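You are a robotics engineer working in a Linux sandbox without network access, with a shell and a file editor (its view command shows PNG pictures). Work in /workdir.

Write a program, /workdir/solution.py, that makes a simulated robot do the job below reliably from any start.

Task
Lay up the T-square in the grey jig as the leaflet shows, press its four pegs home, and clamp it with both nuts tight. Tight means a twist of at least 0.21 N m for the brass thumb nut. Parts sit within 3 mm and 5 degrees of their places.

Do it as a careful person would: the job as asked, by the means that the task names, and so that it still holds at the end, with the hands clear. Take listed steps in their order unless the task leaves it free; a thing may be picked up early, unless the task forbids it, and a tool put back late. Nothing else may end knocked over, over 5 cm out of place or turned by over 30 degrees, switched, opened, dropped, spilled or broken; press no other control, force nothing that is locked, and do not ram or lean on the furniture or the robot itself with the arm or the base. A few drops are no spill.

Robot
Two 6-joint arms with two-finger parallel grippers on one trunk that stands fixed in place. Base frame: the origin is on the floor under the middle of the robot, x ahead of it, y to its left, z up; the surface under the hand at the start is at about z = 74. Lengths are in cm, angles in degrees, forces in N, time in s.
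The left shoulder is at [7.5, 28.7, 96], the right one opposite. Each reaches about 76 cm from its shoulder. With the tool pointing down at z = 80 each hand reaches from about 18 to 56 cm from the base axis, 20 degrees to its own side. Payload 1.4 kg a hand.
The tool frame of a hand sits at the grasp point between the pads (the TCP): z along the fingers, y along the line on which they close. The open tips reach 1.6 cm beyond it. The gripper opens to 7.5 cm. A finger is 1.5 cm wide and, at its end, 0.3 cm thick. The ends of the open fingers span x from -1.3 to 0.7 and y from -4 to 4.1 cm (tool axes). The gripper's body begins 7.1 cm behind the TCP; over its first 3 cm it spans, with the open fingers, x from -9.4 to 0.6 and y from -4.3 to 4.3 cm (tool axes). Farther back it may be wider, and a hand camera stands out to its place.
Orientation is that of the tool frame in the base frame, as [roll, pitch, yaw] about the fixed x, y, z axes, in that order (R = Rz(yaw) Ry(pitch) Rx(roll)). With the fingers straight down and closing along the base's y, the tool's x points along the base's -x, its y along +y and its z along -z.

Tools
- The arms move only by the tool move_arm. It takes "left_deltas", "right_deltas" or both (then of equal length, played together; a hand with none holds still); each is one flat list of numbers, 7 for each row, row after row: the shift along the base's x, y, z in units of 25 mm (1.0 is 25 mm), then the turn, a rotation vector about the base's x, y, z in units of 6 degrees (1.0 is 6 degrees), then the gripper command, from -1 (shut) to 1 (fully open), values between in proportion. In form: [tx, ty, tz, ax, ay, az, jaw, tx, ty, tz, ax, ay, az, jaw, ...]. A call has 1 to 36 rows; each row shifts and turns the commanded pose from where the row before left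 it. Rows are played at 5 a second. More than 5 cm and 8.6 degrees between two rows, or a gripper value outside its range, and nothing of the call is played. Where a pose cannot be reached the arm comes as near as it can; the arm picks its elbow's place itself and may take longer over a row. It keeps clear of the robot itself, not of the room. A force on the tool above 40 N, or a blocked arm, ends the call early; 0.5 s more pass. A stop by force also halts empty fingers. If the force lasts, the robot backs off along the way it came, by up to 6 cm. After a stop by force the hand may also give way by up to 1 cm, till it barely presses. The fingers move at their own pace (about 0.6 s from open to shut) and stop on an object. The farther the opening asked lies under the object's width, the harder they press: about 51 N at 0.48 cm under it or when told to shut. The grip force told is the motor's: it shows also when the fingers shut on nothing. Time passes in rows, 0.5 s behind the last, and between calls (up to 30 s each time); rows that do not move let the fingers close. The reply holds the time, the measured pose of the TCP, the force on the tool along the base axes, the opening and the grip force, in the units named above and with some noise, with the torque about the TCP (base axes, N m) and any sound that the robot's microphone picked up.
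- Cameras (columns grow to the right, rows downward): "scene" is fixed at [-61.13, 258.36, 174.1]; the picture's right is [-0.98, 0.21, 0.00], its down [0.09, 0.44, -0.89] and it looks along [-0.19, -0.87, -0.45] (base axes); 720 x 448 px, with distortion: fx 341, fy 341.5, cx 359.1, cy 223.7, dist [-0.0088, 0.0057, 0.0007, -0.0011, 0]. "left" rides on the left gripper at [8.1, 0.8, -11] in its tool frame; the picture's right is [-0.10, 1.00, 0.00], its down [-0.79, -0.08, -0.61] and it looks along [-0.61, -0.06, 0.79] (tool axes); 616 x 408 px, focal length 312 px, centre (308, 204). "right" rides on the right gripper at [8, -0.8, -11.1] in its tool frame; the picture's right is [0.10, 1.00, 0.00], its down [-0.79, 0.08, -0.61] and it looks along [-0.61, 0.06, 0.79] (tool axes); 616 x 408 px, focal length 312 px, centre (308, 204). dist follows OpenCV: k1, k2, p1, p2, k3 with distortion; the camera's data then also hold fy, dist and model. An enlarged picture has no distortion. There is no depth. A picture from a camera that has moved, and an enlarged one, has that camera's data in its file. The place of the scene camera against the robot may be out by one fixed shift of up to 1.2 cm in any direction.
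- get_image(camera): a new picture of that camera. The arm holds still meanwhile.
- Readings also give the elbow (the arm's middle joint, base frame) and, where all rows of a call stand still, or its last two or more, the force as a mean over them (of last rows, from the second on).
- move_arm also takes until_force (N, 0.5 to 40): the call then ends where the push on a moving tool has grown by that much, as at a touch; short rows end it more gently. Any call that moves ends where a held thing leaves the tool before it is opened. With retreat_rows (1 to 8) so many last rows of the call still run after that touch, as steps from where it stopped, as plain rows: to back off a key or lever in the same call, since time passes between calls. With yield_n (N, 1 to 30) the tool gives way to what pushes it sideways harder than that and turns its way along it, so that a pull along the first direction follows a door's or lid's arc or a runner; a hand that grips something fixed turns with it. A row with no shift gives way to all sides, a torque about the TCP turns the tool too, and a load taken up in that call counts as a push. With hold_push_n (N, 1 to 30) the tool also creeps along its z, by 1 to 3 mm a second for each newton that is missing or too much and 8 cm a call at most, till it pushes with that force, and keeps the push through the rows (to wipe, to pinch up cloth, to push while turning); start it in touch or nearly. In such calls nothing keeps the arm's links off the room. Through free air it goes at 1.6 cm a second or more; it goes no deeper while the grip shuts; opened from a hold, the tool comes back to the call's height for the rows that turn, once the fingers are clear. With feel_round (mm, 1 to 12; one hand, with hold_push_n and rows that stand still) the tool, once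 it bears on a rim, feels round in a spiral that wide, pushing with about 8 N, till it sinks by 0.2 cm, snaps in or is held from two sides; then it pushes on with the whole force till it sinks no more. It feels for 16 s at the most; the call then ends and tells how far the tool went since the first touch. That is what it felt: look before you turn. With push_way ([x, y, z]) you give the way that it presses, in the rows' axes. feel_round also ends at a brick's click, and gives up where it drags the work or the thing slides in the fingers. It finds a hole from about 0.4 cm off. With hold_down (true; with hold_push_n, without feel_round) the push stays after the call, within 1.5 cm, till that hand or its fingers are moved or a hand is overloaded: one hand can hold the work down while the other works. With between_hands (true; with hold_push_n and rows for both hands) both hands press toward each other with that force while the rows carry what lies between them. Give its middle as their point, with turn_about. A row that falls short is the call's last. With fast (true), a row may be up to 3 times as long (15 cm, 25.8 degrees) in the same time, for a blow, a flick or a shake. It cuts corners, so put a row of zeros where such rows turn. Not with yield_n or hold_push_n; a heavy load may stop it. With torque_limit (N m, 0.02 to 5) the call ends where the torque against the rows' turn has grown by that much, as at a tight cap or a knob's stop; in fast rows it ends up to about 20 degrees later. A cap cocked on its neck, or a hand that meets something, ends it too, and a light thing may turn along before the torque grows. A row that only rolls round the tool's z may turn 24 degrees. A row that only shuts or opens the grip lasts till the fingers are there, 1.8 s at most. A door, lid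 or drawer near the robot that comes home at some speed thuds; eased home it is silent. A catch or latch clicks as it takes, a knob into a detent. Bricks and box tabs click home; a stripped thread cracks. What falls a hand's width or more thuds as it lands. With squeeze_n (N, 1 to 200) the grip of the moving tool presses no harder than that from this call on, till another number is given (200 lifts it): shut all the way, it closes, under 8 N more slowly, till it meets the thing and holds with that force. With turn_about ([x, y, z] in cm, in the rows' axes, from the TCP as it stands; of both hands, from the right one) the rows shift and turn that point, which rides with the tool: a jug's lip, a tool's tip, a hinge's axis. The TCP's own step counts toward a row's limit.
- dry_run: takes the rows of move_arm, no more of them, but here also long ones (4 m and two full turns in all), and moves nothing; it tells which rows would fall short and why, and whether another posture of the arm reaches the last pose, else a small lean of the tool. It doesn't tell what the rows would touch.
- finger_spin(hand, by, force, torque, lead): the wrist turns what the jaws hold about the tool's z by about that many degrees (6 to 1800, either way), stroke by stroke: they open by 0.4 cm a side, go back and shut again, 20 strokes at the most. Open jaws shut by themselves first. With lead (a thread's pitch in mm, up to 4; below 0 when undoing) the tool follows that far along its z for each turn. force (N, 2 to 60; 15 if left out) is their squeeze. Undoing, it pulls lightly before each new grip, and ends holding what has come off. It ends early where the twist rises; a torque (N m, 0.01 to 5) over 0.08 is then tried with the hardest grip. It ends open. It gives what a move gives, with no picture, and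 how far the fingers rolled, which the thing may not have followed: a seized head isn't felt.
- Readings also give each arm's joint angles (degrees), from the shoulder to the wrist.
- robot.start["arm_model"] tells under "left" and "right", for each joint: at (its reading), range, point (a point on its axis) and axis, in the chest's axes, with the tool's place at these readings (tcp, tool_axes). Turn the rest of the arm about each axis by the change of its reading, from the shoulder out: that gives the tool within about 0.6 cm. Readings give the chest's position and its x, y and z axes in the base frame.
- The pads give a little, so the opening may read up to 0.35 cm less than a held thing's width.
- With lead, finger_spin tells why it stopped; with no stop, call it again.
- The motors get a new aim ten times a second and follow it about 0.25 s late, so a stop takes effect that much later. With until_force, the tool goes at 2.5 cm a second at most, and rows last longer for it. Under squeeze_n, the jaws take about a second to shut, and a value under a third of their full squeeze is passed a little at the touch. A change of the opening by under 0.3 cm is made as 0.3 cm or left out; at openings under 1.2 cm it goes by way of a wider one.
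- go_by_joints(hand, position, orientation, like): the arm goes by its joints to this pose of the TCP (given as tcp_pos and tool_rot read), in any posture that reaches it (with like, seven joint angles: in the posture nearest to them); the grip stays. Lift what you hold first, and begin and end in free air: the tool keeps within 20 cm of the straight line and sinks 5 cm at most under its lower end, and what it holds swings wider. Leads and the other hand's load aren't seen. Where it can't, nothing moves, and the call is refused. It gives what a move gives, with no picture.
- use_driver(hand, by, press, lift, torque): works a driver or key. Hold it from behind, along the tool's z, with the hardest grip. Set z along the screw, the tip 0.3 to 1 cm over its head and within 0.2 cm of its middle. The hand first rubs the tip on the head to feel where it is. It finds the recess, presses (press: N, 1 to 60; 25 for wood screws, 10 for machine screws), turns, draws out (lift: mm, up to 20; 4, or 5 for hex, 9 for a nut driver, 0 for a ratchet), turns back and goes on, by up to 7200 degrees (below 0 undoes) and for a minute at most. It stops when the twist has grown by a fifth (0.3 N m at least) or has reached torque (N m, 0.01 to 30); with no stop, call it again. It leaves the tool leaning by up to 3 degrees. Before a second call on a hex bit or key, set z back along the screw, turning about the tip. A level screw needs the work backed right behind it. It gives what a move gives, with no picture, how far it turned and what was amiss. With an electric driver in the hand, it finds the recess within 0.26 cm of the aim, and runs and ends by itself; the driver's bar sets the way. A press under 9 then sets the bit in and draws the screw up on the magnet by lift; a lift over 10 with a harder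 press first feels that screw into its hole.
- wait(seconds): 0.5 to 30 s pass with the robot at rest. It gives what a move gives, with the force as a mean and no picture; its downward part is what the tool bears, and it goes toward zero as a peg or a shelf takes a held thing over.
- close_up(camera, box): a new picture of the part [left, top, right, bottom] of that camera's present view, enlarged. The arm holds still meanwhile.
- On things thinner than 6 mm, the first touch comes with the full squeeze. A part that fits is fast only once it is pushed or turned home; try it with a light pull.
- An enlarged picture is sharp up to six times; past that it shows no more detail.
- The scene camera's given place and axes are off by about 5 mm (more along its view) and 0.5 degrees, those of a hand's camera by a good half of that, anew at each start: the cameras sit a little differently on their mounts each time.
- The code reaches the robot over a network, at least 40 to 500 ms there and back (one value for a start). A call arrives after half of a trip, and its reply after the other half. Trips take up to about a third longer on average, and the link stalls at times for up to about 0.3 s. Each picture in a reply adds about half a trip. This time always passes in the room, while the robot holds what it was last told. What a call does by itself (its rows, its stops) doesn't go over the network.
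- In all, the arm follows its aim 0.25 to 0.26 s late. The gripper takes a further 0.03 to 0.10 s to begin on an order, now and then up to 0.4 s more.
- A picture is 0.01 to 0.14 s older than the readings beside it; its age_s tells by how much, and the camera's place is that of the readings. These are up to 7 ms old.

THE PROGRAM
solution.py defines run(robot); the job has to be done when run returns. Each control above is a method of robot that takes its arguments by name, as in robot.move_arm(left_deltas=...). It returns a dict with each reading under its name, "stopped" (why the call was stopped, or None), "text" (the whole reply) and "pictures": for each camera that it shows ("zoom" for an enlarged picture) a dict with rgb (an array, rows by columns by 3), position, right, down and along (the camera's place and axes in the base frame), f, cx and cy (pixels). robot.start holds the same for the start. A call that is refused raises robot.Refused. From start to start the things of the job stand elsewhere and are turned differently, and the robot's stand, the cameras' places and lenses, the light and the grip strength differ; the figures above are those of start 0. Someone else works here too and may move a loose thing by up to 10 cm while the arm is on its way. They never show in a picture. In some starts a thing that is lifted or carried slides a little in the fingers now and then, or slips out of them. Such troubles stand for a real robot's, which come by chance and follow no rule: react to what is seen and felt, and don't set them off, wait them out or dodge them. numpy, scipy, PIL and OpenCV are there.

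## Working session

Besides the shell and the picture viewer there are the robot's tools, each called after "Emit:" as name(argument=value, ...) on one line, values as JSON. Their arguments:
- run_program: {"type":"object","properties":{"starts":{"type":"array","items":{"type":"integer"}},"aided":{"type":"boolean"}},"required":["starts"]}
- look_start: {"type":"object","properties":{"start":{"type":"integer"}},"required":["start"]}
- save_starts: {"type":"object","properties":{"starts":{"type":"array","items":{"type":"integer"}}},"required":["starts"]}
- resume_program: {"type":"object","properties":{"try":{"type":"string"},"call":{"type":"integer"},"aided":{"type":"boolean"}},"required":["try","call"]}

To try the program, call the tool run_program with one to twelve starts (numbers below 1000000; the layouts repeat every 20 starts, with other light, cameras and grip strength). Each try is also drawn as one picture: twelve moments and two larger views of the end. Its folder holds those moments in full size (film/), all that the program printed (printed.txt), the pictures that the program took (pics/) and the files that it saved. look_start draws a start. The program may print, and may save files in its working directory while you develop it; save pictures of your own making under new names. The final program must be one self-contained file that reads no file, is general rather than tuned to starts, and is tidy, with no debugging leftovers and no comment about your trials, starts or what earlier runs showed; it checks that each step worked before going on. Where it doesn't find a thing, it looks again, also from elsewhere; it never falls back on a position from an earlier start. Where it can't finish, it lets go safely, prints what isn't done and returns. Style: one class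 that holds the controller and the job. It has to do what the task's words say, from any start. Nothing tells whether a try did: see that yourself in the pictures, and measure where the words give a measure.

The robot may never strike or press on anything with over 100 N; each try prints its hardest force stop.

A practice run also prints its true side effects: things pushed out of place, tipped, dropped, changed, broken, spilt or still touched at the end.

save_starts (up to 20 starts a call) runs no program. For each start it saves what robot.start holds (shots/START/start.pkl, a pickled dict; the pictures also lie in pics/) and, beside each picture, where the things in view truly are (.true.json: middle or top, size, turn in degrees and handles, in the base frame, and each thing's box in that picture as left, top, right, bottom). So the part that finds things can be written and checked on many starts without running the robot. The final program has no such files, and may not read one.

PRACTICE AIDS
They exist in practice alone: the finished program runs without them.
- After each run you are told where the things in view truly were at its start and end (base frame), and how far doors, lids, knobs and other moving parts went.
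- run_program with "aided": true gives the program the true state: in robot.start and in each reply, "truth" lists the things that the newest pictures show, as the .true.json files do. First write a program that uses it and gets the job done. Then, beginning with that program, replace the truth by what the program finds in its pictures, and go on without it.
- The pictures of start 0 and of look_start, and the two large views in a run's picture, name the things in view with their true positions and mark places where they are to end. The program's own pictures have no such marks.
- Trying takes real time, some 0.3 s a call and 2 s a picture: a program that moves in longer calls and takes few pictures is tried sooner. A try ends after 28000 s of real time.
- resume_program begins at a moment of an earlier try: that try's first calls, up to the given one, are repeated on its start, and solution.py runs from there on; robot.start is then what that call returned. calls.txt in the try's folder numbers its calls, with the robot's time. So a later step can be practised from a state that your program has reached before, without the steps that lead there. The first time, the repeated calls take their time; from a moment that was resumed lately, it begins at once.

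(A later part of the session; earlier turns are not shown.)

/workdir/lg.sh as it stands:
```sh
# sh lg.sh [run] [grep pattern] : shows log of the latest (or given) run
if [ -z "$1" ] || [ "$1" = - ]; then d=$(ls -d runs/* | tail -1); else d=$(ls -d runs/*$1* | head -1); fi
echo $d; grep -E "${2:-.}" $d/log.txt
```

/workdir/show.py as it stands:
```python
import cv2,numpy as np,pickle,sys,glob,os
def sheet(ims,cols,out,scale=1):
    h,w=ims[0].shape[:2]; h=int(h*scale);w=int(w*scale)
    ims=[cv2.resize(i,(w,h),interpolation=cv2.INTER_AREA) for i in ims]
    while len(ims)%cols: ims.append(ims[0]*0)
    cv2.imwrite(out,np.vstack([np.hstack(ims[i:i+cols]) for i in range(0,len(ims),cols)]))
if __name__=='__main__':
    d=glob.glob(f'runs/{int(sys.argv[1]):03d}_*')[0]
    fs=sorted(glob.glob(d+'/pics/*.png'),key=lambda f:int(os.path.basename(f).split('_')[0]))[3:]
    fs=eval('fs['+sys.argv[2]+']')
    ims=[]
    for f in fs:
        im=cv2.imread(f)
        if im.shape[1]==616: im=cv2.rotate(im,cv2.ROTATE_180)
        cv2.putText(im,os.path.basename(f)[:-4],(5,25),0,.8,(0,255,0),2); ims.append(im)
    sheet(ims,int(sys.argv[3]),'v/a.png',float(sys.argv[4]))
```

```bash
cd /workdir; cat src/e_ctrl.py src/f_survey.py
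```

```text
class TSquareJob:
    """The controller for the two soft arms, and the job that they do."""

    def __init__(self, robot):
        self.robot, self.reply = robot, robot.start
        self.hands = [Record(side=side, arm=make_arm(robot.start["arm_model"][side], robot.start["chest position"]),
                             jaw=1.0, held=None, grip=None, offsets=np.zeros(6), base=np.eye(4), mount=None, aside=sign)
                      for side, sign in (("left", 1), ("right", -1))]
        self.read(robot.start)
        for hand in self.hands:
            hand.aim, hand.sent = hand.angles.copy(), hand.reading
        self.jig = Record(kind="jig", shape=jig_shape(), pose=None)
        self.floor = TABLE + BOARD
        self.parts, self.fixtures = [], []

    # ------------------------------------------------------------ the controller

    def read(self, reply):
        """Takes over the readings; the finely read tool pose sharpens the joint angles."""
        self.reply = reply
        for hand in self.hands:
            axes = Rotation.from_euler("xyz", reply[hand.side + "_tool_rot"], degrees=True).as_matrix()
            hand.reading = pose(reply[hand.side + "_tcp_pos"], axes)
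            angles = np.array(reply[hand.side + "_joint angles"])[hand.arm.joints]
            tool, rates = forward(hand.arm, angles)
            weight = np.array([80, 80, 80, 1400, 1400, 1400])
            rates = np.vstack([rates * weight[:, None], 1600 * np.eye(6)])
            error = np.r_[gap(hand.reading, tool) * weight, np.zeros(6)]
            hand.angles = angles + np.degrees(np.linalg.lstsq(rates, error, rcond=None)[0])
            hand.width = reply[hand.side + "_grip_width"]
            hand.force, hand.torque = np.array(reply[hand.side + "_wrist_force"]), np.array(reply[hand.side + "_torque"])
            if hand.held:
                hand.held.pose = self.tool(hand) @ hand.grip

    def tool(self, hand, angles=None):
        """Where the tool truly is at these motor angles."""
        return hand.base @ forward(hand.arm, (hand.angles if angles is None else angles) + hand.offsets)[0]

    def solve(self, hand, goal, near=None):
        angles, room = inverse(hand.arm, inv(hand.base) @ goal, None if near is None else near + hand.offsets)
        angles = angles - hand.offsets
        return angles, min(room, (angles - hand.arm.limits[:, 0]).min(), (hand.arm.limits[:, 1] - angles).min())

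    def play(self, *plans, hold=1):
        """Sends each hand, given as (hand, aims), through its aims for the joints, one for each row."""
        sheets = {}
        for hand, aims in plans:
            rows = []
            for aim in aims:
                hand.aim = np.clip(aim, *(hand.arm.limits.T + [[0.5], [-0.5]]))
                for goal in between(hand.sent, forward(hand.arm, hand.aim)[0], 4.8, 8.4):
                    way, hand.sent = gap(goal, hand.sent), goal
                    rows.append([*way[:3] / 2.5, *np.degrees(way[3:]) / 6, hand.jaw])
            sheets[hand.side] = rows, [0] * 6 + [hand.jaw]
        count = max(len(rows) for rows, _ in sheets.values()) + hold
        for first in range(0, count, 36):
            self.read(self.robot.move_arm(**{
                side + "_deltas": np.ravel((rows + [still] * count)[:count][first:first + 36]).tolist()
                for side, (rows, still) in sheets.items()}))
            if self.reply["stopped"] or any("reach" in key for key in self.reply):
                self.recover([hand for hand, _ in plans])

    def recover(self, hands):
        """After a call that ended early, gives the hands a known aim where they stand."""
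        reason = self.reply["stopped"] or "a row fell short"
        for hand in hands:
            hand.aim = np.clip(hand.angles, *(hand.arm.limits.T + [[0.5], [-0.5]]))
            hand.sent = forward(hand.arm, hand.aim)[0]
            self.read(self.robot.go_by_joints(
                hand=hand.side, position=hand.sent[:3, 3].tolist(), like=list(self.reply[hand.side + "_joint angles"]),
                orientation=Rotation.from_matrix(hand.sent[:3, :3]).as_euler("xyz", degrees=True).tolist()))
        raise RuntimeError(f"a move ended early: {reason}")

    def lead(self, hand, path, force=None):
        """Aims that draw the joints along a path against their friction, and that push with force."""
        steps = np.clip(np.diff([hand.angles, *path], axis=0) / 0.08, -1, 1)
        aims = path + steps * [friction(hand.arm, angles) for angles in path]
        if force is not None:
            aims += [self.effort(hand, angles, force) for angles in path]
        return list(aims)

    def effort(self, hand, angles, force, torque=(0, 0, 0)):
        """How far the aims must lie ahead of the joints for the tool to give a force and a torque."""
        return forward(hand.arm, angles + hand.offsets)[1].T @ np.r_[force / 100, torque] / STIFFNESS

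    def trace(self, hand, goals, step=2.0, start=None):
        """The joint angles along straight ways through these tool poses."""
        path = [hand.angles if start is None else start]
        for goal in goals:
            for point in between(self.tool(hand, path[-1]), goal, step):
                angles, room = self.solve(hand, point, path[-1])
                if room < -6:
                    raise RuntimeError(f"the {hand.side} hand cannot get to {point[:3, 3].round(1)}")
                path.append(angles)
        return np.array(path[1:])

    def travel(self, hand, *goals, step=2.0, force=None):
        """Moves along straight ways, to within a few millimetres."""
        self.play((hand, self.lead(hand, self.trace(hand, goals, step), force)), hold=2)

    def relax(self, *hands):
        self.play(*[(hand, [hand.angles]) for hand in hands], hold=0)

    def settle(self, hand, want, rates, within):
        """Brings the joints to the wanted angles as finely as friction allows.

        rates turns the joints' errors into lengths that matter. A joint stops unevenly but then
        stays put, so each try backs off and runs up only those joints that promise the best result.
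        """
        rising = forward(hand.arm, want)[1][2]
        run_up = np.r_[1, -np.sign(rising[1:3]), -1, 1, 1]
        lag = np.outer((-1, 1), friction(hand.arm, want))
        for attempt in range(10):
            error = rates @ (want - hand.angles)
            if norm(error) < within * (1 + 0.08 * attempt):
                return
            choices = []
            for used in grid(*[(0, 1)] * 6)[1:]:
                some = rates * used
                step = np.linalg.solve(some.T @ some + 1e-4 * np.eye(6), some.T @ error)
                choices.append((norm(error - some @ step) ** 2 + 0.25 * norm(some * SCATTER) ** 2, used, step))
            _, used, step = min(choices, key=lambda choice: choice[0])
            way = np.where(np.abs(step) > 1.0, np.sign(step), run_up)
            ahead, behind = np.where(way > 0, lag[::-1], lag)
            target, rest = hand.angles + step, hand.angles + step + lag.mean(0)
            back = np.where(used & (np.abs(step) <= 1.0), target - way * RUN_UP + behind, rest - step)
            forth = np.where(used, target + ahead, rest)
            still = np.where(used, 0, hand.aim - rest) * (np.abs(hand.aim - rest) < 0.3 * BAND)
            self.play((hand, [aim + still for aim in (back, back, forth, forth, forth, rest)]), hold=0)
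            lag[(way > 0).astype(int), np.arange(6)] += used * 0.4 * np.clip(target - hand.angles, -0.6, 0.6)

    def leverage(self, hand, angles, points, weights=(1, 1, 1), turns=3.0):
        """How far points that ride on the tool go, and how far it turns, per degree of each joint."""
        rates = forward(hand.arm, angles + hand.offsets)[1] * np.pi / 180
        arms = np.asarray(points) - self.tool(hand, angles)[:3, 3]
        moves = [(rates[:3] + np.cross(rates[3:].T, arm).T) * np.c_[list(weights)] / len(arms) ** 0.5 for arm in arms]
        return np.vstack(moves + [turns * rates[3:]])

    def set_jaw(self, width, *hands):
        for hand in hands:
            hand.jaw = float(np.clip(width / 3.75 - 1, -1, 1))
        self.play(*[(hand, []) for hand in hands], hold=3)

    # ------------------------------------------------------------ looking

    def gripper(self, hand):
        return Record(shape=gripper_shape(round(hand.width, 2)), pose=self.tool(hand), blur=0.2)

    def look(self, hand, *details):
        """A shot from the hand's camera, with an enlarged view of each set of points in details."""
        picture = self.robot.get_image(camera=hand.side)["pictures"][hand.side]
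        shot = Record(camera=self.tool(hand) @ hand.mount, views=[make_view(picture)], hand=hand,
                      angles=hand.angles.copy(), gripper=self.gripper(hand))
        for points in details:
            self.enlarge(shot, points)
        return shot

    def enlarge(self, shot, points):
        whole = shot.views[0]
        frame = np.array(whole.image.shape[1::-1])
        where = np.clip(pixels(whole, apply(inv(shot.camera), points)), 0, frame)
        size = frame * np.clip(((np.ptp(where, axis=0) + 16) / frame).max(), 1 / 5, 1 / 1.6)
        corner = np.clip((where.min(0) + where.max(0) - size) / 2, 0, frame - size)
        box = np.r_[corner, corner + size].round().astype(int).tolist()
        shot.views.append(make_view(self.robot.close_up(camera=shot.hand.side, box=box)["pictures"]["zoom"]))

    def find_mount(self, hand):
        """Measures how the camera sits on the hand, from the fingers in its picture."""
        picture = self.robot.start["pictures"][hand.side]
        hand.mount = inv(hand.reading) @ camera_of(picture)
        shot = Record(camera=self.tool(hand) @ hand.mount, views=[make_view(picture)], hand=hand)
        fingers = Record(shape=finger_edges(hand.width), pose=self.tool(hand))
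        tips = [apply(fingers.pose, grid((-3, 1), a * hand.width / 2 + span(0.8, 0.8), (-1.5, 1.8))) for a in (1, -1)]
        for points in tips:
            self.enlarge(shot, points)
        whole = Record(camera=shot.camera, views=shot.views[:1])
        field = edge_field(whole.views[0], np.zeros(whole.views[0].image.shape[:2], bool), 1.5)
        shifts = grid(span(0.8, 0.05), span(0.8, 0.05), [0]) @ shot.camera[:3, :3].T
        move = shift(*shifts[scan(whole, whole.views[0], field, *outline(fingers, shot.camera[:3, 3]), shifts).argmax()])
        for looks, reaches in ((whole, (4, 3, 3, 2, 2, 1.5)), (shot, (2, 1.5, 1.5, 1, 1))):
            move, met, _ = align([looks], [fingers], [], shot.camera, (0.25, 0.25, 0.25, 0.35, 0.35, 0.35), reaches, move)
        if met > 0.4:
            hand.mount = inv(fingers.pose) @ inv(move) @ shot.camera

    def spot_jig(self, shot):
        """The jig's pose as this shot alone shows it and its covariance, or None."""
        fits = []
        for rough in jig_by_colour(shot, [shot.gripper], self.floor):
            move, met, spread = align([shot], [Record(shape=self.jig.shape, pose=rough)], [shot.gripper], rough,
                                      (1, 1, 1, 4, 4, 4), (5, 4, 4, 3, 3, 2, 2, 1.5, 1.5, 1, 1))
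            if met > 0.55 and np.trace(spread[:3, :3]) < 0.15 ** 2 and lean_of(move @ rough) < 14:
                fits.append((met, move @ rough, spread))
        return max(fits, key=lambda fit: fit[0])[1:] if fits else None

    def calibrate(self, sightings):
        """Finds the joints' offsets that make all sightings of the jig agree, and the jig's pose."""
        mounts = [hand.mount for hand in self.hands]
        seen = [(shot, inv(shot.camera) @ found, inv(np.linalg.cholesky(spread + np.diag([0.1] * 3 + [0.003] * 3) ** 2)))
                for shot, found, spread in sightings]
        expected = np.tile([2, 2, 2, 3, 3, 4] + [0.3, 0.3, 0.5] + [0.006] * 3, 2)

        def misfit(values):
            self.jig.pose = flat(values[0], values[1], self.floor, values[2])
            for hand, mount, own in zip(self.hands, mounts, values[3:].reshape(2, -1)):
                hand.offsets, hand.base, hand.mount = own[:6], shift(*own[6:9]), twist(np.r_[0, 0, 0, own[9:]]) @ mount
            errors = [weight @ untwist(inv(self.jig.pose) @ self.tool(shot.hand, shot.angles) @ shot.hand.mount @ jig)
                      for shot, jig, weight in seen]
            return np.concatenate(errors + [values[3:] / expected])

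        first = sightings[0][1]
        start = np.r_[first[:2, 3], yaw_of(first), np.zeros(24)]
        return misfit(least_squares(misfit, start, x_scale=np.r_[1, 1, 1, expected], loss="soft_l1", f_scale=2).x)

    def survey(self):
        """Looks the work place over with both hands, finds the jig and calibrates the arms on it."""
        shots, sightings = [], []
        for hand in self.hands:
            self.find_mount(hand)
            hand.jaw = -1.0
            for x, y, z, heading, tilt in SURVEY:
                self.travel(hand, pointing((x, y * hand.aside - 6, z), heading * hand.aside, tilt), step=3)
                shots.append(self.look(hand))
                found = self.spot_jig(shots[-1])
                if found:
                    sightings.append((shots[-1], *found))
            self.travel(hand, pointing((36, 30 * hand.aside, 96), 0, 5), step=3)
        if any(sum(shot.hand is hand for shot, _, _ in sightings) < 2 for hand in self.hands):
            raise RuntimeError("the jig was not found")
        self.calibrate(sightings)
        for shot in shots:
            shot.gripper.pose = self.tool(shot.hand, shot.angles)
            shot.camera = shot.gripper.pose @ shot.hand.mount
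        return shots


    def find_parts(self, shots):
        """Finds the loose parts in the survey's shots, the big ones first."""
        area = (36, 82), (-54, 46)
        for kinds in (["stem"], ["bar"], ["dark cheek", "red cheek"], ["filler"] * 2, ["nut"] * 2, ["peg"] * 4):
            parts = [make_part(kind) for kind in kinds]
            if kinds[0] == "peg":
                found = search_pegs(shots, self.scene(), self.floor, area, len(parts))
            else:
                found = search(shots, self.scene(), parts[0], shift(z=self.floor + BATTEN * (kinds[0] != "nut")), area, len(parts))
            if found[-1][0] < (0.9 if kinds[0] == "peg" else 0.62):
                raise RuntimeError(f"a {kinds[0]} was not found")
            if "red cheek" in kinds:
                found.sort(key=lambda one: redness(shots, apply(one[1], grid(span(6, 1), (-1, 1), [0.8]))))
            for part, (_, where) in zip(parts, found):
                part.pose = where
                if part.kind == "peg":
                    self.fixtures.append(Record(kind="socket", shape=socket_shape(), pose=where))
            self.parts += parts
```

```bash
cd /workdir; cat src/g_move.py; cat devhook.py common.py exp.py
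```

```text
    # ------------------------------------------------------------ following things

    def scene(self):
        return [self.jig] + self.parts + self.fixtures

    def put_jig(self, where):
        self.jig.pose = where
        for part in self.parts:
            if part.seat is not None:
                part.pose = where @ part.seat

    def track(self, shots, things, pivot, spread, shifts):
        """The move that takes things, as one body, to where the shots show them, or None.

        The first shot is searched through these shifts, which are given in the pivot's frame.
        """
        shot, view, grippers = shots[0], shots[0].views[0], [self.gripper(hand) for hand in self.hands]
        others = self.scene() + grippers
        points, along = map(np.vstack, zip(*[outline(thing, shot.camera[:3, 3], others) for thing in things]))
        seen = in_frame(view, pixels(view, apply(inv(shot.camera), points)))
        if seen.sum() < 10:
            return None
        shifts = shifts @ pivot[:3, :3].T
        field = edge_field(view, cover(shot, view, [shot.gripper]), 1.5)
        merit = scan(shot, view, field, *thin(points[seen], along[seen], 250), shifts)
        merit = merit * (1 - 0.15 * (norm(shifts, axis=1) / (norm(shifts, axis=1).max() + 1e-9)) ** 2)
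        lands = pixels(view, apply(inv(shot.camera), points[seen].mean(0) + shifts))
        coarse = [Record(camera=one.camera, views=one.views[:1]) for one in shots]
        best, best_met = None, 0.5
        for rank in range(4):
            peak = merit.argmax()
            merit[norm(lands - lands[peak], axis=1) < 4] = -1
            for rounds in ((3, 2.5, 2, 2), (7, 6, 5, 4, 4, 3, 3, 2, 2))[:2 - (rank > 1)]:
                move = align(coarse, things, others, pivot, spread, rounds, shift(*shifts[peak]))[0]
                move, met, _ = align(shots, things, others, pivot, spread, (2, 1.5, 1.5, 1, 1), move)
                if met > best_met:
                    best, best_met = move, met + 0.02
            if best_met > 0.76:
                break
        return best

    def jig_move(self, shot):
        """The move that takes the jig, with what lies in it, to where the shot shows it."""
        things = [self.jig] + [part for part in self.parts if part.seat is not None]
        move = self.track([shot], things, self.jig.pose @ shift(0, HEAD / 2, BED), (0.7, 0.7, 0.4, 0.6, 0.6, 2),
                          grid(span(1.2, 0.1), span(1.2, 0.1), [0]))
        if move is None:
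            raise RuntimeError("the jig is not where it was")
        return move

    def see_jig(self, shot):
        self.put_jig(self.jig_move(shot) @ self.jig.pose)

    def side_view(self, hand, part):
        """A shot of a part from the watching hand, its camera corrected by the jig in the picture."""
        shot = self.look(hand, box_of(part, 2.5))
        shot.camera = inv(self.jig_move(shot)) @ shot.camera
        return shot

    def see_loose(self, shot, part, reach, lean=0.5):
        move = self.track([shot], [part], part.pose, (0.7, 0.7, 0.25, lean, lean, 3), grid(span(reach, 0.1), span(reach, 0.1), [0]))
        if move is None:
            raise RuntimeError(f"the {part.kind} is not where it was")
        part.pose = move @ part.pose

    def see_held(self, hand, *shots):
        part, pivot = hand.held, self.tool(hand) @ shift(0.4, 0, 1.2)
        move = self.track(shots, [part], pivot, (0.3, 0.06, 0.3, 0.5, 2, 0.5), grid(span(0.7, 0.07), [0], span(0.7, 0.07)))
        if move is None:
            raise RuntimeError(f"the {part.kind} is not as it was in the fingers")
        part.pose = move @ part.pose
        hand.grip = inv(self.tool(hand)) @ part.pose

    def see_work(self, hand, marks, watcher=None):
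        """Measures the jig and the held part against each other, most finely round the part's marks."""
        shot = self.look(hand, *[apply(hand.held.pose, mark + grid((-2, 2), (-2.5, 2.5), (-1.5, 1.5))) for mark in marks])
        self.see_jig(shot)
        self.see_held(hand, *[self.side_view(watcher, hand.held)] if watcher else [], shot)

    # ------------------------------------------------------------ moving things

    def clearance(self, tool, width, things, load=()):
        """How far a hand with this opening, and its load, keep from things and from the board."""
        movers = [Record(shape=gripper_shape(round(width, 1), True), pose=tool), *load]
        lowest = min(apply(mover.pose, corners)[:, 2].min() for mover in movers for corners, _ in mover.shape.solids)
        return min([lowest - self.floor + 0.6] + [apart(mover, thing) for mover in movers for thing in things])

    def raised(self, hand, angles, height):
        """These joint angles with the tool lifted by about so much, by the shoulder alone."""
        return angles + np.eye(6)[SHOULDER] * np.degrees(height / forward(hand.arm, angles)[1][2, SHOULDER])

    def route(self, hand, goal):
        """Goes up, across and down to a tool pose, as low as the things on the way allow."""
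        last, room = self.solve(hand, goal)
        if room < -6:
            raise RuntimeError(f"the {hand.side} hand cannot get to {goal[:3, 3].round(1)}")
        here, things = self.tool(hand), [thing for thing in self.scene() if thing is not hand.held]
        things += [self.gripper(other) for other in self.hands if other is not hand]
        width = max(hand.width, 3.75 * (hand.jaw + 1))
        for height in min(here[2, 3], goal[2, 3]) + np.arange(0, 20, 1.0):
            corners = [self.raised(hand, angles, max(height - end[2, 3], 0)) for angles, end in ((hand.angles, here), (last, goal))]
            count = max(norm((goal - here)[:3, 3]) / 2.5, np.abs(corners[1] - corners[0]).max() / 6)
            across = np.linspace(*corners, int(count) + 2)
            tools = (self.tool(hand, angles) for angles in across)
            if all(self.clearance(tool, width, things, [placed(hand.held, tool @ hand.grip)] if hand.held else []) > 1.3
                   for tool in tools):
                break
        up, down = (np.linspace(a, b, int(np.ceil(np.abs(b - a).max() / 2)) + 1)[1:]
                    for a, b in ((hand.angles, corners[0]), (corners[1], last)))
        aims = self.lead(hand, np.vstack([up, across[1:], down]))
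        for corner in (len(aims) - len(down), len(up)):
            aims[corner:corner] = aims[corner - 1:corner]
        self.play((hand, aims), hold=2)

    def park(self, hand):
        self.route(hand, pointing((36, 30 * hand.aside, 94), 0, 5))

    def watch(self, hand):
        """Puts a hand where its camera sees the jig's head from its own side, between its open fingers."""
        hand.jaw = 1.0
        self.route(hand, pointing(apply(self.jig.pose, (0, HEAD, 5.5)), -65 * hand.aside, 22) @ shift(10, 0, -17))

    def slide_jig(self, move):
        """Slides the jig over the board, holding it by the fences at its head and at its tail."""
        goal = move @ self.jig.pose
        holds = tipped((-7.9, HEAD, 2.5), 0, 5), tipped((0, TAIL - 0.6, 2.5), 90, 14)
        for hand, hold in zip(self.hands, holds):
            hand.jaw = 1.0
            self.route(hand, shift(z=4) @ self.jig.pose @ hold)
            self.see_jig(self.look(hand))
            self.travel(hand, self.jig.pose @ hold, step=1)
        self.set_jaw(0, *self.hands)
        if any(abs(hand.width - 5.4) > 0.5 for hand in self.hands):
            raise RuntimeError("the jig's fences are not in the fingers")
        ends = [move @ self.tool(hand) for hand in self.hands]
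        for pull in (3, 4, 5, 6):
            misses = [(end - self.tool(hand))[:3, 3] * (1, 1, 0) for hand, end in zip(self.hands, ends)]
            if norm(misses, axis=1).max() < 0.5:
                break
            plans = [(hand, self.lead(hand, self.trace(hand, [end], norm(miss) / 12 + 0.01), pull * miss / max(norm(miss), 0.5)))
                     for hand, end, miss in zip(self.hands, ends, misses)]
            self.play(*plans, hold=2)
        self.relax(*self.hands)
        self.set_jaw(7.5, *self.hands)
        self.put_jig(goal)
        for hand in self.hands[::-1]:
            self.travel(hand, shift(z=6) @ self.tool(hand))
        self.see_jig(self.look(self.hands[0]))

    def ease(self, hand, part, where, grip, opening):
        """How comfortable a grip is with the part at this pose: one at best, below zero if unfit."""
        tool = where @ grip
        if abs(wrap(yaw_of(tool @ turn(Y, 180)) - bearing(hand.arm, tool[:3, 3]))) > 112:
            return -9
        angles, room = self.solve(hand, tool)
        room = min(room / 15, (angles[ELBOW] - ELBOW_STRAIGHT) / 36, 1)
        if room < 0:
            return room
        return room * min(self.clearance(tool, opening, [thing for thing in self.scene() if thing is not part]) / 0.5, 1)

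    def choose_grip(self, part, seat):
        """The hand and grip that serve best both where the part lies and at its seat."""
        low, spots = GRIPS[part.kind]
        turns = [turn(Z, yaw) for yaw in np.arange(0, 360, part.period)]
        choices = []
        for hand in self.hands:
            for spot, tilt in grid(spots, np.arange(2, 42, 4)):
                grip = tipped((spot, 0, low), 0, tilt)
                eases = [[self.ease(hand, part, where @ way, grip, part.size[1] + gape) for way in turns]
                         for where, gape in ((part.pose, 1.8), (self.jig.pose @ seat, 0.8))]
                merit = 0.7 * np.max(eases, 1).min() + 0.3 * np.max(eases, 1).mean() - 0.002 * tilt - 0.02 * spots.index(spot)
                choices.append((merit, hand, grip, *[turns[np.argmax(ease)] for ease in eases]))
        return max(choices, key=lambda choice: choice[0])

    def steepest(self, hand, place, heading, offset=shift(-0.66, 0, -1.6)):
        """The steepest tool pose within reach that lies by offset from a place: at first its finger tips."""
        tools = [pointing(place, heading, tilt) @ offset for tilt in range(10, 56)]
        return next((tool for tool in tools if self.solve(hand, tool)[1] > 10), tools[-1])

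    def seek(self, hand, part):
        """Looks for a part round the place where it should be, from one side after another."""
        others, shots, middle = [thing for thing in self.scene() if thing is not part], [], part.pose[:3, 3]
        planes = [part.pose] + [flat(*middle[:2], self.floor + level) for level in (0, BATTEN)]
        area = np.outer((1, 1), (-1, 1)) * (12 + part.size[0] / 2)
        for aside in (0, -35, 35):
            self.route(hand, self.steepest(hand, middle, bearing(hand.arm, middle) + aside, shift(5, 0, -18)))
            shots.append(self.look(hand))
            merit, where = max((search(shots, others, part, plane, area, 1)[0] for plane in planes), key=lambda one: one[0])
            move, met, _ = align(shots[-1:], [placed(part, where)], others + [shots[-1].gripper], where,
                                 (1, 1, 0.2, 0.3, 0.3, 3), (6, 5, 4, 3, 3, 2, 2, 1.5, 1.5, 1))
            if merit > 0.55 and met > 0.6:
                part.pose = move @ where
                return
        raise RuntimeError(f"the {part.kind} was not found")

    def press(self, hand, goal, force, step=0.35):
        """Goes slowly to a tool pose, and there builds up a push."""
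        path = self.trace(hand, [goal], step)
        aims = self.lead(hand, path)
        self.play((hand, aims + [aims[-1] + self.effort(hand, path[-1], force * share) for share in np.linspace(0, 1, 5)]))

    def drag(self, hand, start, goal, push):
        """Presses the shut finger tips on something at one tool pose and draws it to another."""
        self.press(hand, start, -push * Z)
        for pull in (0.3, 0.7, 1.1):
            miss = (goal - self.tool(hand))[:3, 3] * (1, 1, 0)
            if norm(miss) > 0.25:
                self.travel(hand, goal, step=0.4, force=push * (pull * unit(miss) - Z))
        self.relax(hand)
        self.travel(hand, shift(z=3) @ self.tool(hand), step=1)

    def take(self, hand, part, grip):
        """Brings the open fingers from nearby to this pose in the part's frame, and shuts them on it."""
        self.travel(hand, shift(z=0.2) @ part.pose @ grip, step=0.8)
        tips = apply(self.tool(hand), grid((-3, 3), (-3, 3), [1.6]))
        self.see_loose(self.look(hand, tips), part, 0.4)
        want = self.solve(hand, part.pose @ grip, hand.angles)[0]
        self.settle(hand, want, self.leverage(hand, want, [tips.mean(0)], (0.6, 0.6, 1), 2), 0.08)
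        askew = untwist(inv(self.tool(hand)) @ part.pose @ grip)
        self.set_jaw(0, hand)
        if not -0.5 < hand.width - part.size[1] < 0.3:
            raise RuntimeError(f"the {part.kind} is not between the fingers")
        hand.held, hand.grip, part.seat = part, twist(askew * (1, 0, 1, 0, 1, 0)) @ inv(grip), None

    def pick(self, hand, part, grip):
        """Takes a part up, with the tool at this pose in the part's frame."""
        hand.jaw = (part.size[1] + 1.8) / 3.75 - 1
        self.route(hand, shift(z=3.5) @ part.pose @ grip)
        self.see_loose(self.look(hand, box_of(part, 1.5)), part, 1.2)
        self.take(hand, part, grip)
        self.travel(hand, shift(z=2.5) @ self.tool(hand), step=0.6)
        self.see_held(hand, self.look(hand))

    def line_up(self, hand, entry, marks, within, watcher=None):
        """Hovers where the shoulder alone, going down, takes the held part to a pose in the jig.

        marks are the points of the part that have to meet their guides. Returns the shoulder's way.
        """
        for attempt in range(6):
            want = self.solve(hand, self.jig.pose @ entry @ inv(hand.grip))[0]
            rates = self.leverage(hand, want, apply(self.jig.pose @ entry, marks))
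            arc = rates[:, SHOULDER]
            way = arc @ rates @ (want - hand.angles) / (arc @ arc)
            rates = rates - 0.88 * np.outer(arc, arc @ rates) / (arc @ arc)
            want = self.raised(hand, want, 1.0)
            miss = norm(rates @ (want - hand.angles))
            if attempt == 5 or attempt > 1 and miss < within + 0.015 * attempt:
                return way
            if attempt == 0:
                self.route(hand, shift(z=0.9) @ self.tool(hand, want))
            else:
                self.settle(hand, want, rates, within)
            self.see_work(hand, marks, watcher)

    def dip(self, hand, way, depth):
        """Turns the shoulder alone by way, and on till the tool should be lower by depth."""
        goal = self.raised(hand, hand.angles + way * np.eye(6)[SHOULDER], -depth)
        self.play((hand, self.lead(hand, np.linspace(hand.angles, goal, 9)[1:])), hold=2)

    def lower(self, hand, way, depth, push):
        """Enters by the shoulder alone, then goes straight down by depth and pushes."""
        goal = shift(z=-depth) @ self.tool(hand, hand.angles + way * np.eye(6)[SHOULDER])
        self.dip(hand, way, np.clip(depth, 0.4, 0.7))
        self.press(hand, goal, -push * Z, 0.25)

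    def release(self, hand):
        part, hand.held = hand.held, None
        self.relax(hand)
        self.set_jaw(hand.width + 0.9, hand)
        part.seat = inv(self.jig.pose) @ part.pose
        self.travel(hand, shift(z=3) @ self.tool(hand), step=1)

    def shove(self, hand, start, way):
        """Sets the shut finger tips down at a tool pose and pushes them along a level way and back."""
        hand.jaw = -1.0
        self.route(hand, shift(z=3) @ start)
        self.travel(hand, start, step=0.8)
        self.travel(hand, shift(*way) @ start, step=0.3)
        self.travel(hand, shift(*-0.8 * unit(way)) @ self.tool(hand), step=0.4)
        self.travel(hand, shift(z=4) @ self.tool(hand), step=1)

import pickle, time, sys, base64, os
np.set_printoptions(precision=2,suppress=True,linewidth=170)
DEG=np.array([1,1,1,57.3,57.3,57.3])
class Tap:
    def __init__(s,robot,n=0): s.r=robot; s.start=robot.start; s.n=n; s.Refused=robot.Refused
    def __getattr__(s,name):
        def f(**k):
            r=getattr(s.r,name)(**k); s.n+=1
            if r.get('stopped'): log('   [stop]',s.n,r['stopped'])
            snd=[l for l in r['text'].split('\n') if 'sound' in l.lower() or 'heard' in l.lower() or 'micro' in l.lower()]
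            if snd: log('   [snd]',s.n,snd)
            return r
        return f
_LOG=open('log.txt','w')
def log(*a): print(*a,file=_LOG,flush=True)
_mv=make_view
def make_view(p):
    v=_mv(p); v.rgb=p['rgb']; return v
_al=align
METS=[]
def align(*a,**k):
    r=_al(*a,**k); METS.append(r[1:]); return r
_tr=TSquareJob.track
DUMP=True
def _track(s,shots,things,pivot,spread,shifts):
    METS.clear()
    m=_tr(s,shots,things,pivot,spread,shifts)
    met,cov=max(METS[1::2],key=lambda x:x[0]) if METS else (0,np.zeros((6,6)))
    log(f'   see {[x.n for x in shots]} {shots[0].hand.side[0]} {things[0].kind} {met:.2f}/{len(METS)//2}',None if m is None else untwist(inv(pivot)@m@pivot)*DEG)
    for shot in shots if DUMP else []:
        fn=f'see_{shot.n:04d}.pkl'
        rec=pickle.load(open(fn,'rb')) if os.path.exists(fn) else dict(side=shot.hand.side,width=shot.hand.width,tool=shot.gripper.pose,views=[(cv2.imencode('.jpg',v.rgb,[1,95])[1],v.focal,v.centre) for v in shot.views],fits=[])
        sc=s.scene()
        rec['camera']=shot.camera
        rec['fits'].append(dict(camera=shot.camera,grippers=[(h.width,s.tool(h)) for h in s.hands],shots=[x.n for x in shots],scene=[(t.kind,t.pose) for t in sc],things=[[i for i,t in enumerate(sc) if t is u][0] for u in things],move=m,pivot=pivot,spread=spread,shifts=shifts.astype('float16'),met=met))
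        pickle.dump(rec,open(fn,'wb'))
    return m
TSquareJob.track=_track
_lk=TSquareJob.look
def _look(s,*a):
    shot=_lk(s,*a); shot.n=s.robot.n; return shot
TSquareJob.look=_look
def checkpoint(s,name):
    st={k:v for k,v in vars(s).items() if k not in('robot','reply')}
    pickle.dump((s.robot.n,st),open(f'ck_{name}.pkl','wb')); log('== checkpoint',name,'call',s.robot.n,'t',s.reply['t'])
def begin(robot):
    if STATE is None: return TSquareJob(Tap(robot))
    n,st=pickle.loads(base64.b64decode(STATE)); s=TSquareJob.__new__(TSquareJob); vars(s).update(st); s.robot=Tap(robot,n); s.reply=robot.start
    for t in s.parts:
        new=make_part(t.kind)
        for k,v in vars(new).items():
            if k in('shape','size','holes','period') or not hasattr(t,k): setattr(t,k,v)
    s.jig.shape=jig_shape()
    return s
def verbose(*names):
    for name in names:
        def mk(name,f):
            def g(s,*a,**k):
                n,t=s.robot.n,s.reply['t']; r=f(s,*a,**k); log(f'  {name} calls {n}-{s.robot.n} {s.reply["t"]-t:.0f}s',*([r] if isinstance(r,(float,bool,np.bool_)) else [])); return r
            return g
        setattr(TSquareJob,name,mk(name,getattr(TSquareJob,name)))
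verbose('pick','line_up','slide_jig')
_pl2=TSquareJob.play
def pl(s,*p,**k):
    _pl2(s,*p,**k); h=p[0][0]; log('    play',s.robot.n,apply(inv(s.jig.pose)@s.tool(h),[.66,0,1.6]),h.force,h.torque,h.width)
def loud(on=True): TSquareJob.play=pl if on else _pl2
def err(s,part,seat): return untwist(inv(s.jig.pose@seat)@part.pose)*DEG
def check(s,R,*parts):
    head=apply(s.jig.pose,[0,HEAD,4])
    s.route(R,s.steepest(R,head,-20*R.aside,shift(2,0,-6)))
    shot=s.look(R,apply(s.jig.pose,grid((-8,8),(HEAD-3,HEAD+3),[4]))); s.see_jig(shot)
    for p in parts:
        s.see_loose(shot,p,0.8,3); p.seat=inv(s.jig.pose)@p.pose; log('  IN JIG',p.kind,untwist(p.seat)*DEG,apply(p.seat,[14,0,0]) if p.kind=='stem' else '')
def kinds(s,k): return [p for p in s.parts if p.kind==k]
def run(robot):
    s=begin(robot); L,R=s.hands
    f=kinds(s,'red cheek')[0]; f.seat=flat(0,HEAD,4.05)
    for f in kinds(s,'filler'): f.seat=flat(np.sign(f.seat[0,3])*4.75,HEAD,3.55)
    kinds(s,'stem')[0].seat=flat(0,HEAD+1.9-14,3.55,90)
    pegs=sorted(kinds(s,'peg'),key=lambda p:-p.pose[1,3])
    O=np.array([(0,0,0.)])
    for p,b in zip(pegs[:2],BORES[::-1]):
        seat=shift(b,HEAD,BED)
        if R.held: p=R.held; hand=R; grip=tipped((-.2,0,1.3),0,30); seat=seat@turn(Z,45); way=0.976
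        else:
            merit,hand,grip,t1,t2=s.choose_grip(p,shift(z=1.5)@seat); log(b,merit,hand.side,grip[:3,3],180-lean_of(grip),yaw_of(t1),yaw_of(t2))
            p.pose=p.pose@t1; seat=seat@t2
            s.pick(hand,p,grip); log('grip',hand.width,untwist(hand.grip@grip)*DEG)
            way=s.line_up(hand,shift(z=2.0)@seat,O,0.04,L); log('grip',hand.width,untwist(hand.grip@grip)*DEG)
            checkpoint(s,f'peg_up{b}')
        loud()
        s.dip(hand,way,0.8)
        s.see_jig(s.look(hand,box_of(p,2))); log('seat err',err(s,p,seat))
        if err(s,p,seat)[2]>1.85: break
        s.press(hand,s.jig.pose@shift(z=0.9)@seat@inv(hand.grip),-3*Z,0.25)
        shot=s.look(hand,box_of(p,1)); s.see_jig(shot); log('seat err',err(s,p,seat))
        s.relax(hand); hand.held=None; s.set_jaw(1.8,hand)
        checkpoint(s,f'peg_half{b}')
        s.travel(hand,shift(z=0.8)@s.tool(hand),step=.4)
        p.pose=s.jig.pose@shift(z=0.5)@seat
        shot=s.look(hand,box_of(p,1)); s.see_jig(shot)
        m=s.track([shot],[p],p.pose,(.03,.03,1,.3,.3,.1),grid([0],[0],span(1,.03))); p.pose=m@p.pose; log('seat err',err(s,p,seat))
        s.take(hand,p,shift(z=0.85)@grip); log('grip',hand.width,untwist(hand.grip@shift(z=0.85)@grip)*DEG)
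        for F in (5,10,15,20,25):
            s.play((hand,[hand.angles+s.effort(hand,hand.angles,-F*Z)]),hold=3)
        s.relax(hand)
        shot=s.look(hand,box_of(p,1)); s.see_jig(shot); log('seat err',err(s,p,seat))
        s.release(hand); loud(False)
        shot=s.look(hand,box_of(p,1)); p.seat=None; s.see_jig(shot); p.pose=s.jig.pose@seat
        m=s.track([shot],[p],p.pose,(.03,.03,1,.3,.3,.1),grid([0],[0],span(1,.03))); p.pose=m@p.pose; log('seat err',err(s,p,seat))
        p.seat=seat; s.put_jig(s.jig.pose)
        checkpoint(s,f'peg_in{b}')
```

```bash
cd /workdir; ls runs; cat vs.py off.py; sh lg.sh 031 | tail -40; ls start0/pics pics | head -30
```

```text
002_start1
003_start7
004_start7
005_start7
006_start7
007_start7
008_start7
009_start1
009_start2
009_start7
010_start3
010_start4
011_start5
012_start11
012_start14
012_start15
012_start18
012_start6
012_start7
013_start7
014_start7
015_start7
016_start7
017_start7
018_start7
019_start7
020_start7
021_start7
022_start7
023_start7
024_start2
024_start3
024_start4
024_start7
025_start7
026_start7
027_start7
028_start7
029_start7
030_start7
031_start7
# python vs.py RUN n1,n2[:view] cols scale [raw]
from off import *
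_sh={}
def shp(k):
    if k not in _sh: _sh[k]=jig_shape() if k=='jig' else socket_shape() if k=='socket' else make_part(k).shape
    return _sh[k]
def loadsee(run,n):
    d=run if '_' in run else glob.glob(f'runs/{int(run):03d}_*')[0][5:]
    r=pickle.load(open(f'runs/{d}/see_{n:04d}.pkl','rb'))
    views=[]
    for b,f,c in r['views']:
        rgb=cv2.imdecode(b,1); v=make_view(dict(rgb=rgb,f=f,cx=c[0],cy=c[1])); v.rgb=rgb; views.append(v)
    shot=Record(camera=r['camera'],views=views,gripper=Record(shape=gripper_shape(round(r['width'],2)),pose=r['tool'],blur=.2))
    return r,shot
def overlay(shot,v,things,others,scale=1):
    im=cv2.resize((255*(v.rgb[:,:,::-1]/255.)**.75).astype('uint8'),None,fx=scale,fy=scale,interpolation=cv2.INTER_CUBIC)
    cols=((0,255,0),(255,0,255),(0,255,255),(255,255,0),(0,0,255))
    for i,t in enumerate(things):
        P,_=outline(t,shot.camera[:3,3],others); P=apply(inv(shot.camera),P)
        for a,b in pixels(v,P[P[:,2]>1]):
            if abs(a)+abs(b)<3000: cv2.circle(im,(int(((a+.5)*scale-.5)*16),int(((b+.5)*scale-.5)*16)),14,cols[i%5],-1,cv2.LINE_AA,4)
    return cv2.rotate(im,cv2.ROTATE_180)
if __name__=='__main__':
    ims=[];sc=float(sys.argv[4])
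    for a in sys.argv[2].split(','):
        n,_,vi=a.partition(':'); r,shot=loadsee(sys.argv[1],int(n))
        scene=[Record(kind=k,shape=shp(k),pose=p) for k,p in r['fits'][-1]['scene']]; th=[]
        for f in r['fits']:
            for i in f['things']:
                scene[i].pose=r['camera']@inv(f.get('camera',r['camera']))@(np.eye(4) if f['move'] is None else f['move'])@f['scene'][i][1]; th.append(scene[i])
        scene+=[Record(shape=gripper_shape(round(w,2)),pose=p) for w,p in f.get('grippers',[])]
        for k in ([int(c) for c in vi] if vi else range(len(shot.views))):
            im=overlay(shot,shot.views[k],th if len(sys.argv)<6 else [],scene+[shot.gripper],sc); cv2.putText(im,f'{n}:{k}',(5,20),0,.6,(0,255,0),2); ims.append(im)
    sheet(ims,int(sys.argv[3]),'v/a.png',1)
import pickle,glob,sys,time
exec(compile(''.join(open(f).read() for f in sorted(glob.glob('/workdir/src/[a-h]_*.py'))),'all','exec'))
from show import sheet
np.set_printoptions(precision=2,suppress=True,linewidth=170)
DEG=np.array([1,1,1,57.3,57.3,57.3])
def load(fn):
    n,st=pickle.load(open(fn,'rb')); s=TSquareJob.__new__(TSquareJob); vars(s).update(st); return s
def part_of(s,k,i=0): return [p for p in s.parts if p.kind==k][i]
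runs/031_start7
    play 380 [ 4.26 10.99  5.06] [-2.4 -2.   0.7] [ 0.01 -0.02 -0.01] 0.67
   see [382] r jig 0.79/2 [-0.   -0.01 -0.14  0.18 -0.03  0.25]
seat err [-0.11 -0.01  1.3   0.44  1.56  0.05]
    play 383 [ 4.21 11.15  4.85] [2.3 1.6 2. ] [0.01 0.04 0.03] 0.67
   see [385] r jig 0.79/2 [-0.09  0.13  0.07  0.03  0.    0.11]
seat err [-0.06 -0.02  0.91  0.07  0.24  0.01]
    play 386 [ 4.38 10.95  4.79] [-0.8 -0.6  1.7] [-0.03  0.03  0.02] 0.67
    play 387 [ 4.36 11.01  4.81] [-0.8 -0.8  0.1] [ 0.02 -0.01  0.  ] 1.77
== checkpoint peg_half4.75 call 387 t 642.2
    play 388 [ 4.47 11.02  5.72] [ 1.4  1.6 -1.5] [0.01 0.   0.02] 1.77
   see [390] r jig 0.79/2 [ 0.12 -0.04  0.08  0.25 -0.04 -0.1 ]
   see [390] r peg 0.70/6 [-0.01 -0.13  0.53  0.39 -0.06 -0.  ]
seat err [-0.06  0.    0.92  0.25  0.15  0.09]
    play 391 [ 4.73 11.32  6.01] [-3.9 -3.   0.8] [-0.02 -0.01  0.01] 1.77
   see [393] r peg 0.82/2 [-0.52 -0.16  0.13 -0.07  0.02 -0.04]
    play 394 [ 4.3  10.8   5.85] [-2.7 -1.3 -0.7] [-0.01  0.    0.  ] 1.77
    play 395 [ 4.26 10.84  5.88] [-1.4 -1.6 -0.1] [ 0.05 -0.03  0.01] 0.0
pics:

start0/pics:
000_left.json
000_left.png
000_right.json
000_right.png
000_scene.json
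000_scene.png
```

View /workdir/start0/pics/000_scene.png

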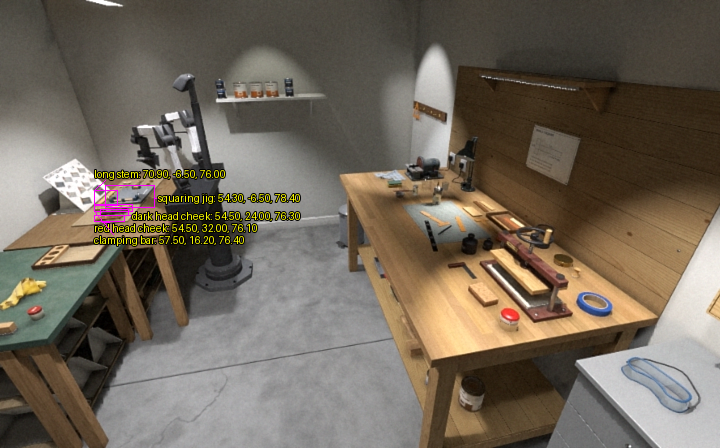

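```bash
cd /workdir; ls runs/031_start7 runs/031_start7/pics | head -50; python vs.py 031 385,390,393 2 1
```

```text
runs/031_start7:
calls.txt
ck_peg_half4.75.pkl
film
film.png
log.txt
pics
printed.txt
see_0382.pkl
see_0385.pkl
see_0390.pkl
see_0393.pkl
solution.py

runs/031_start7/pics:
438_zoom.json
438_zoom.png
440_right.json
440_right.png
441_zoom.json
441_zoom.png
443_right.json
443_right.png
444_zoom.json
444_zoom.png
448_right.json
448_right.png
449_zoom.json
449_zoom.png
451_right.json
451_right.png
452_zoom.json
452_zoom.png
```

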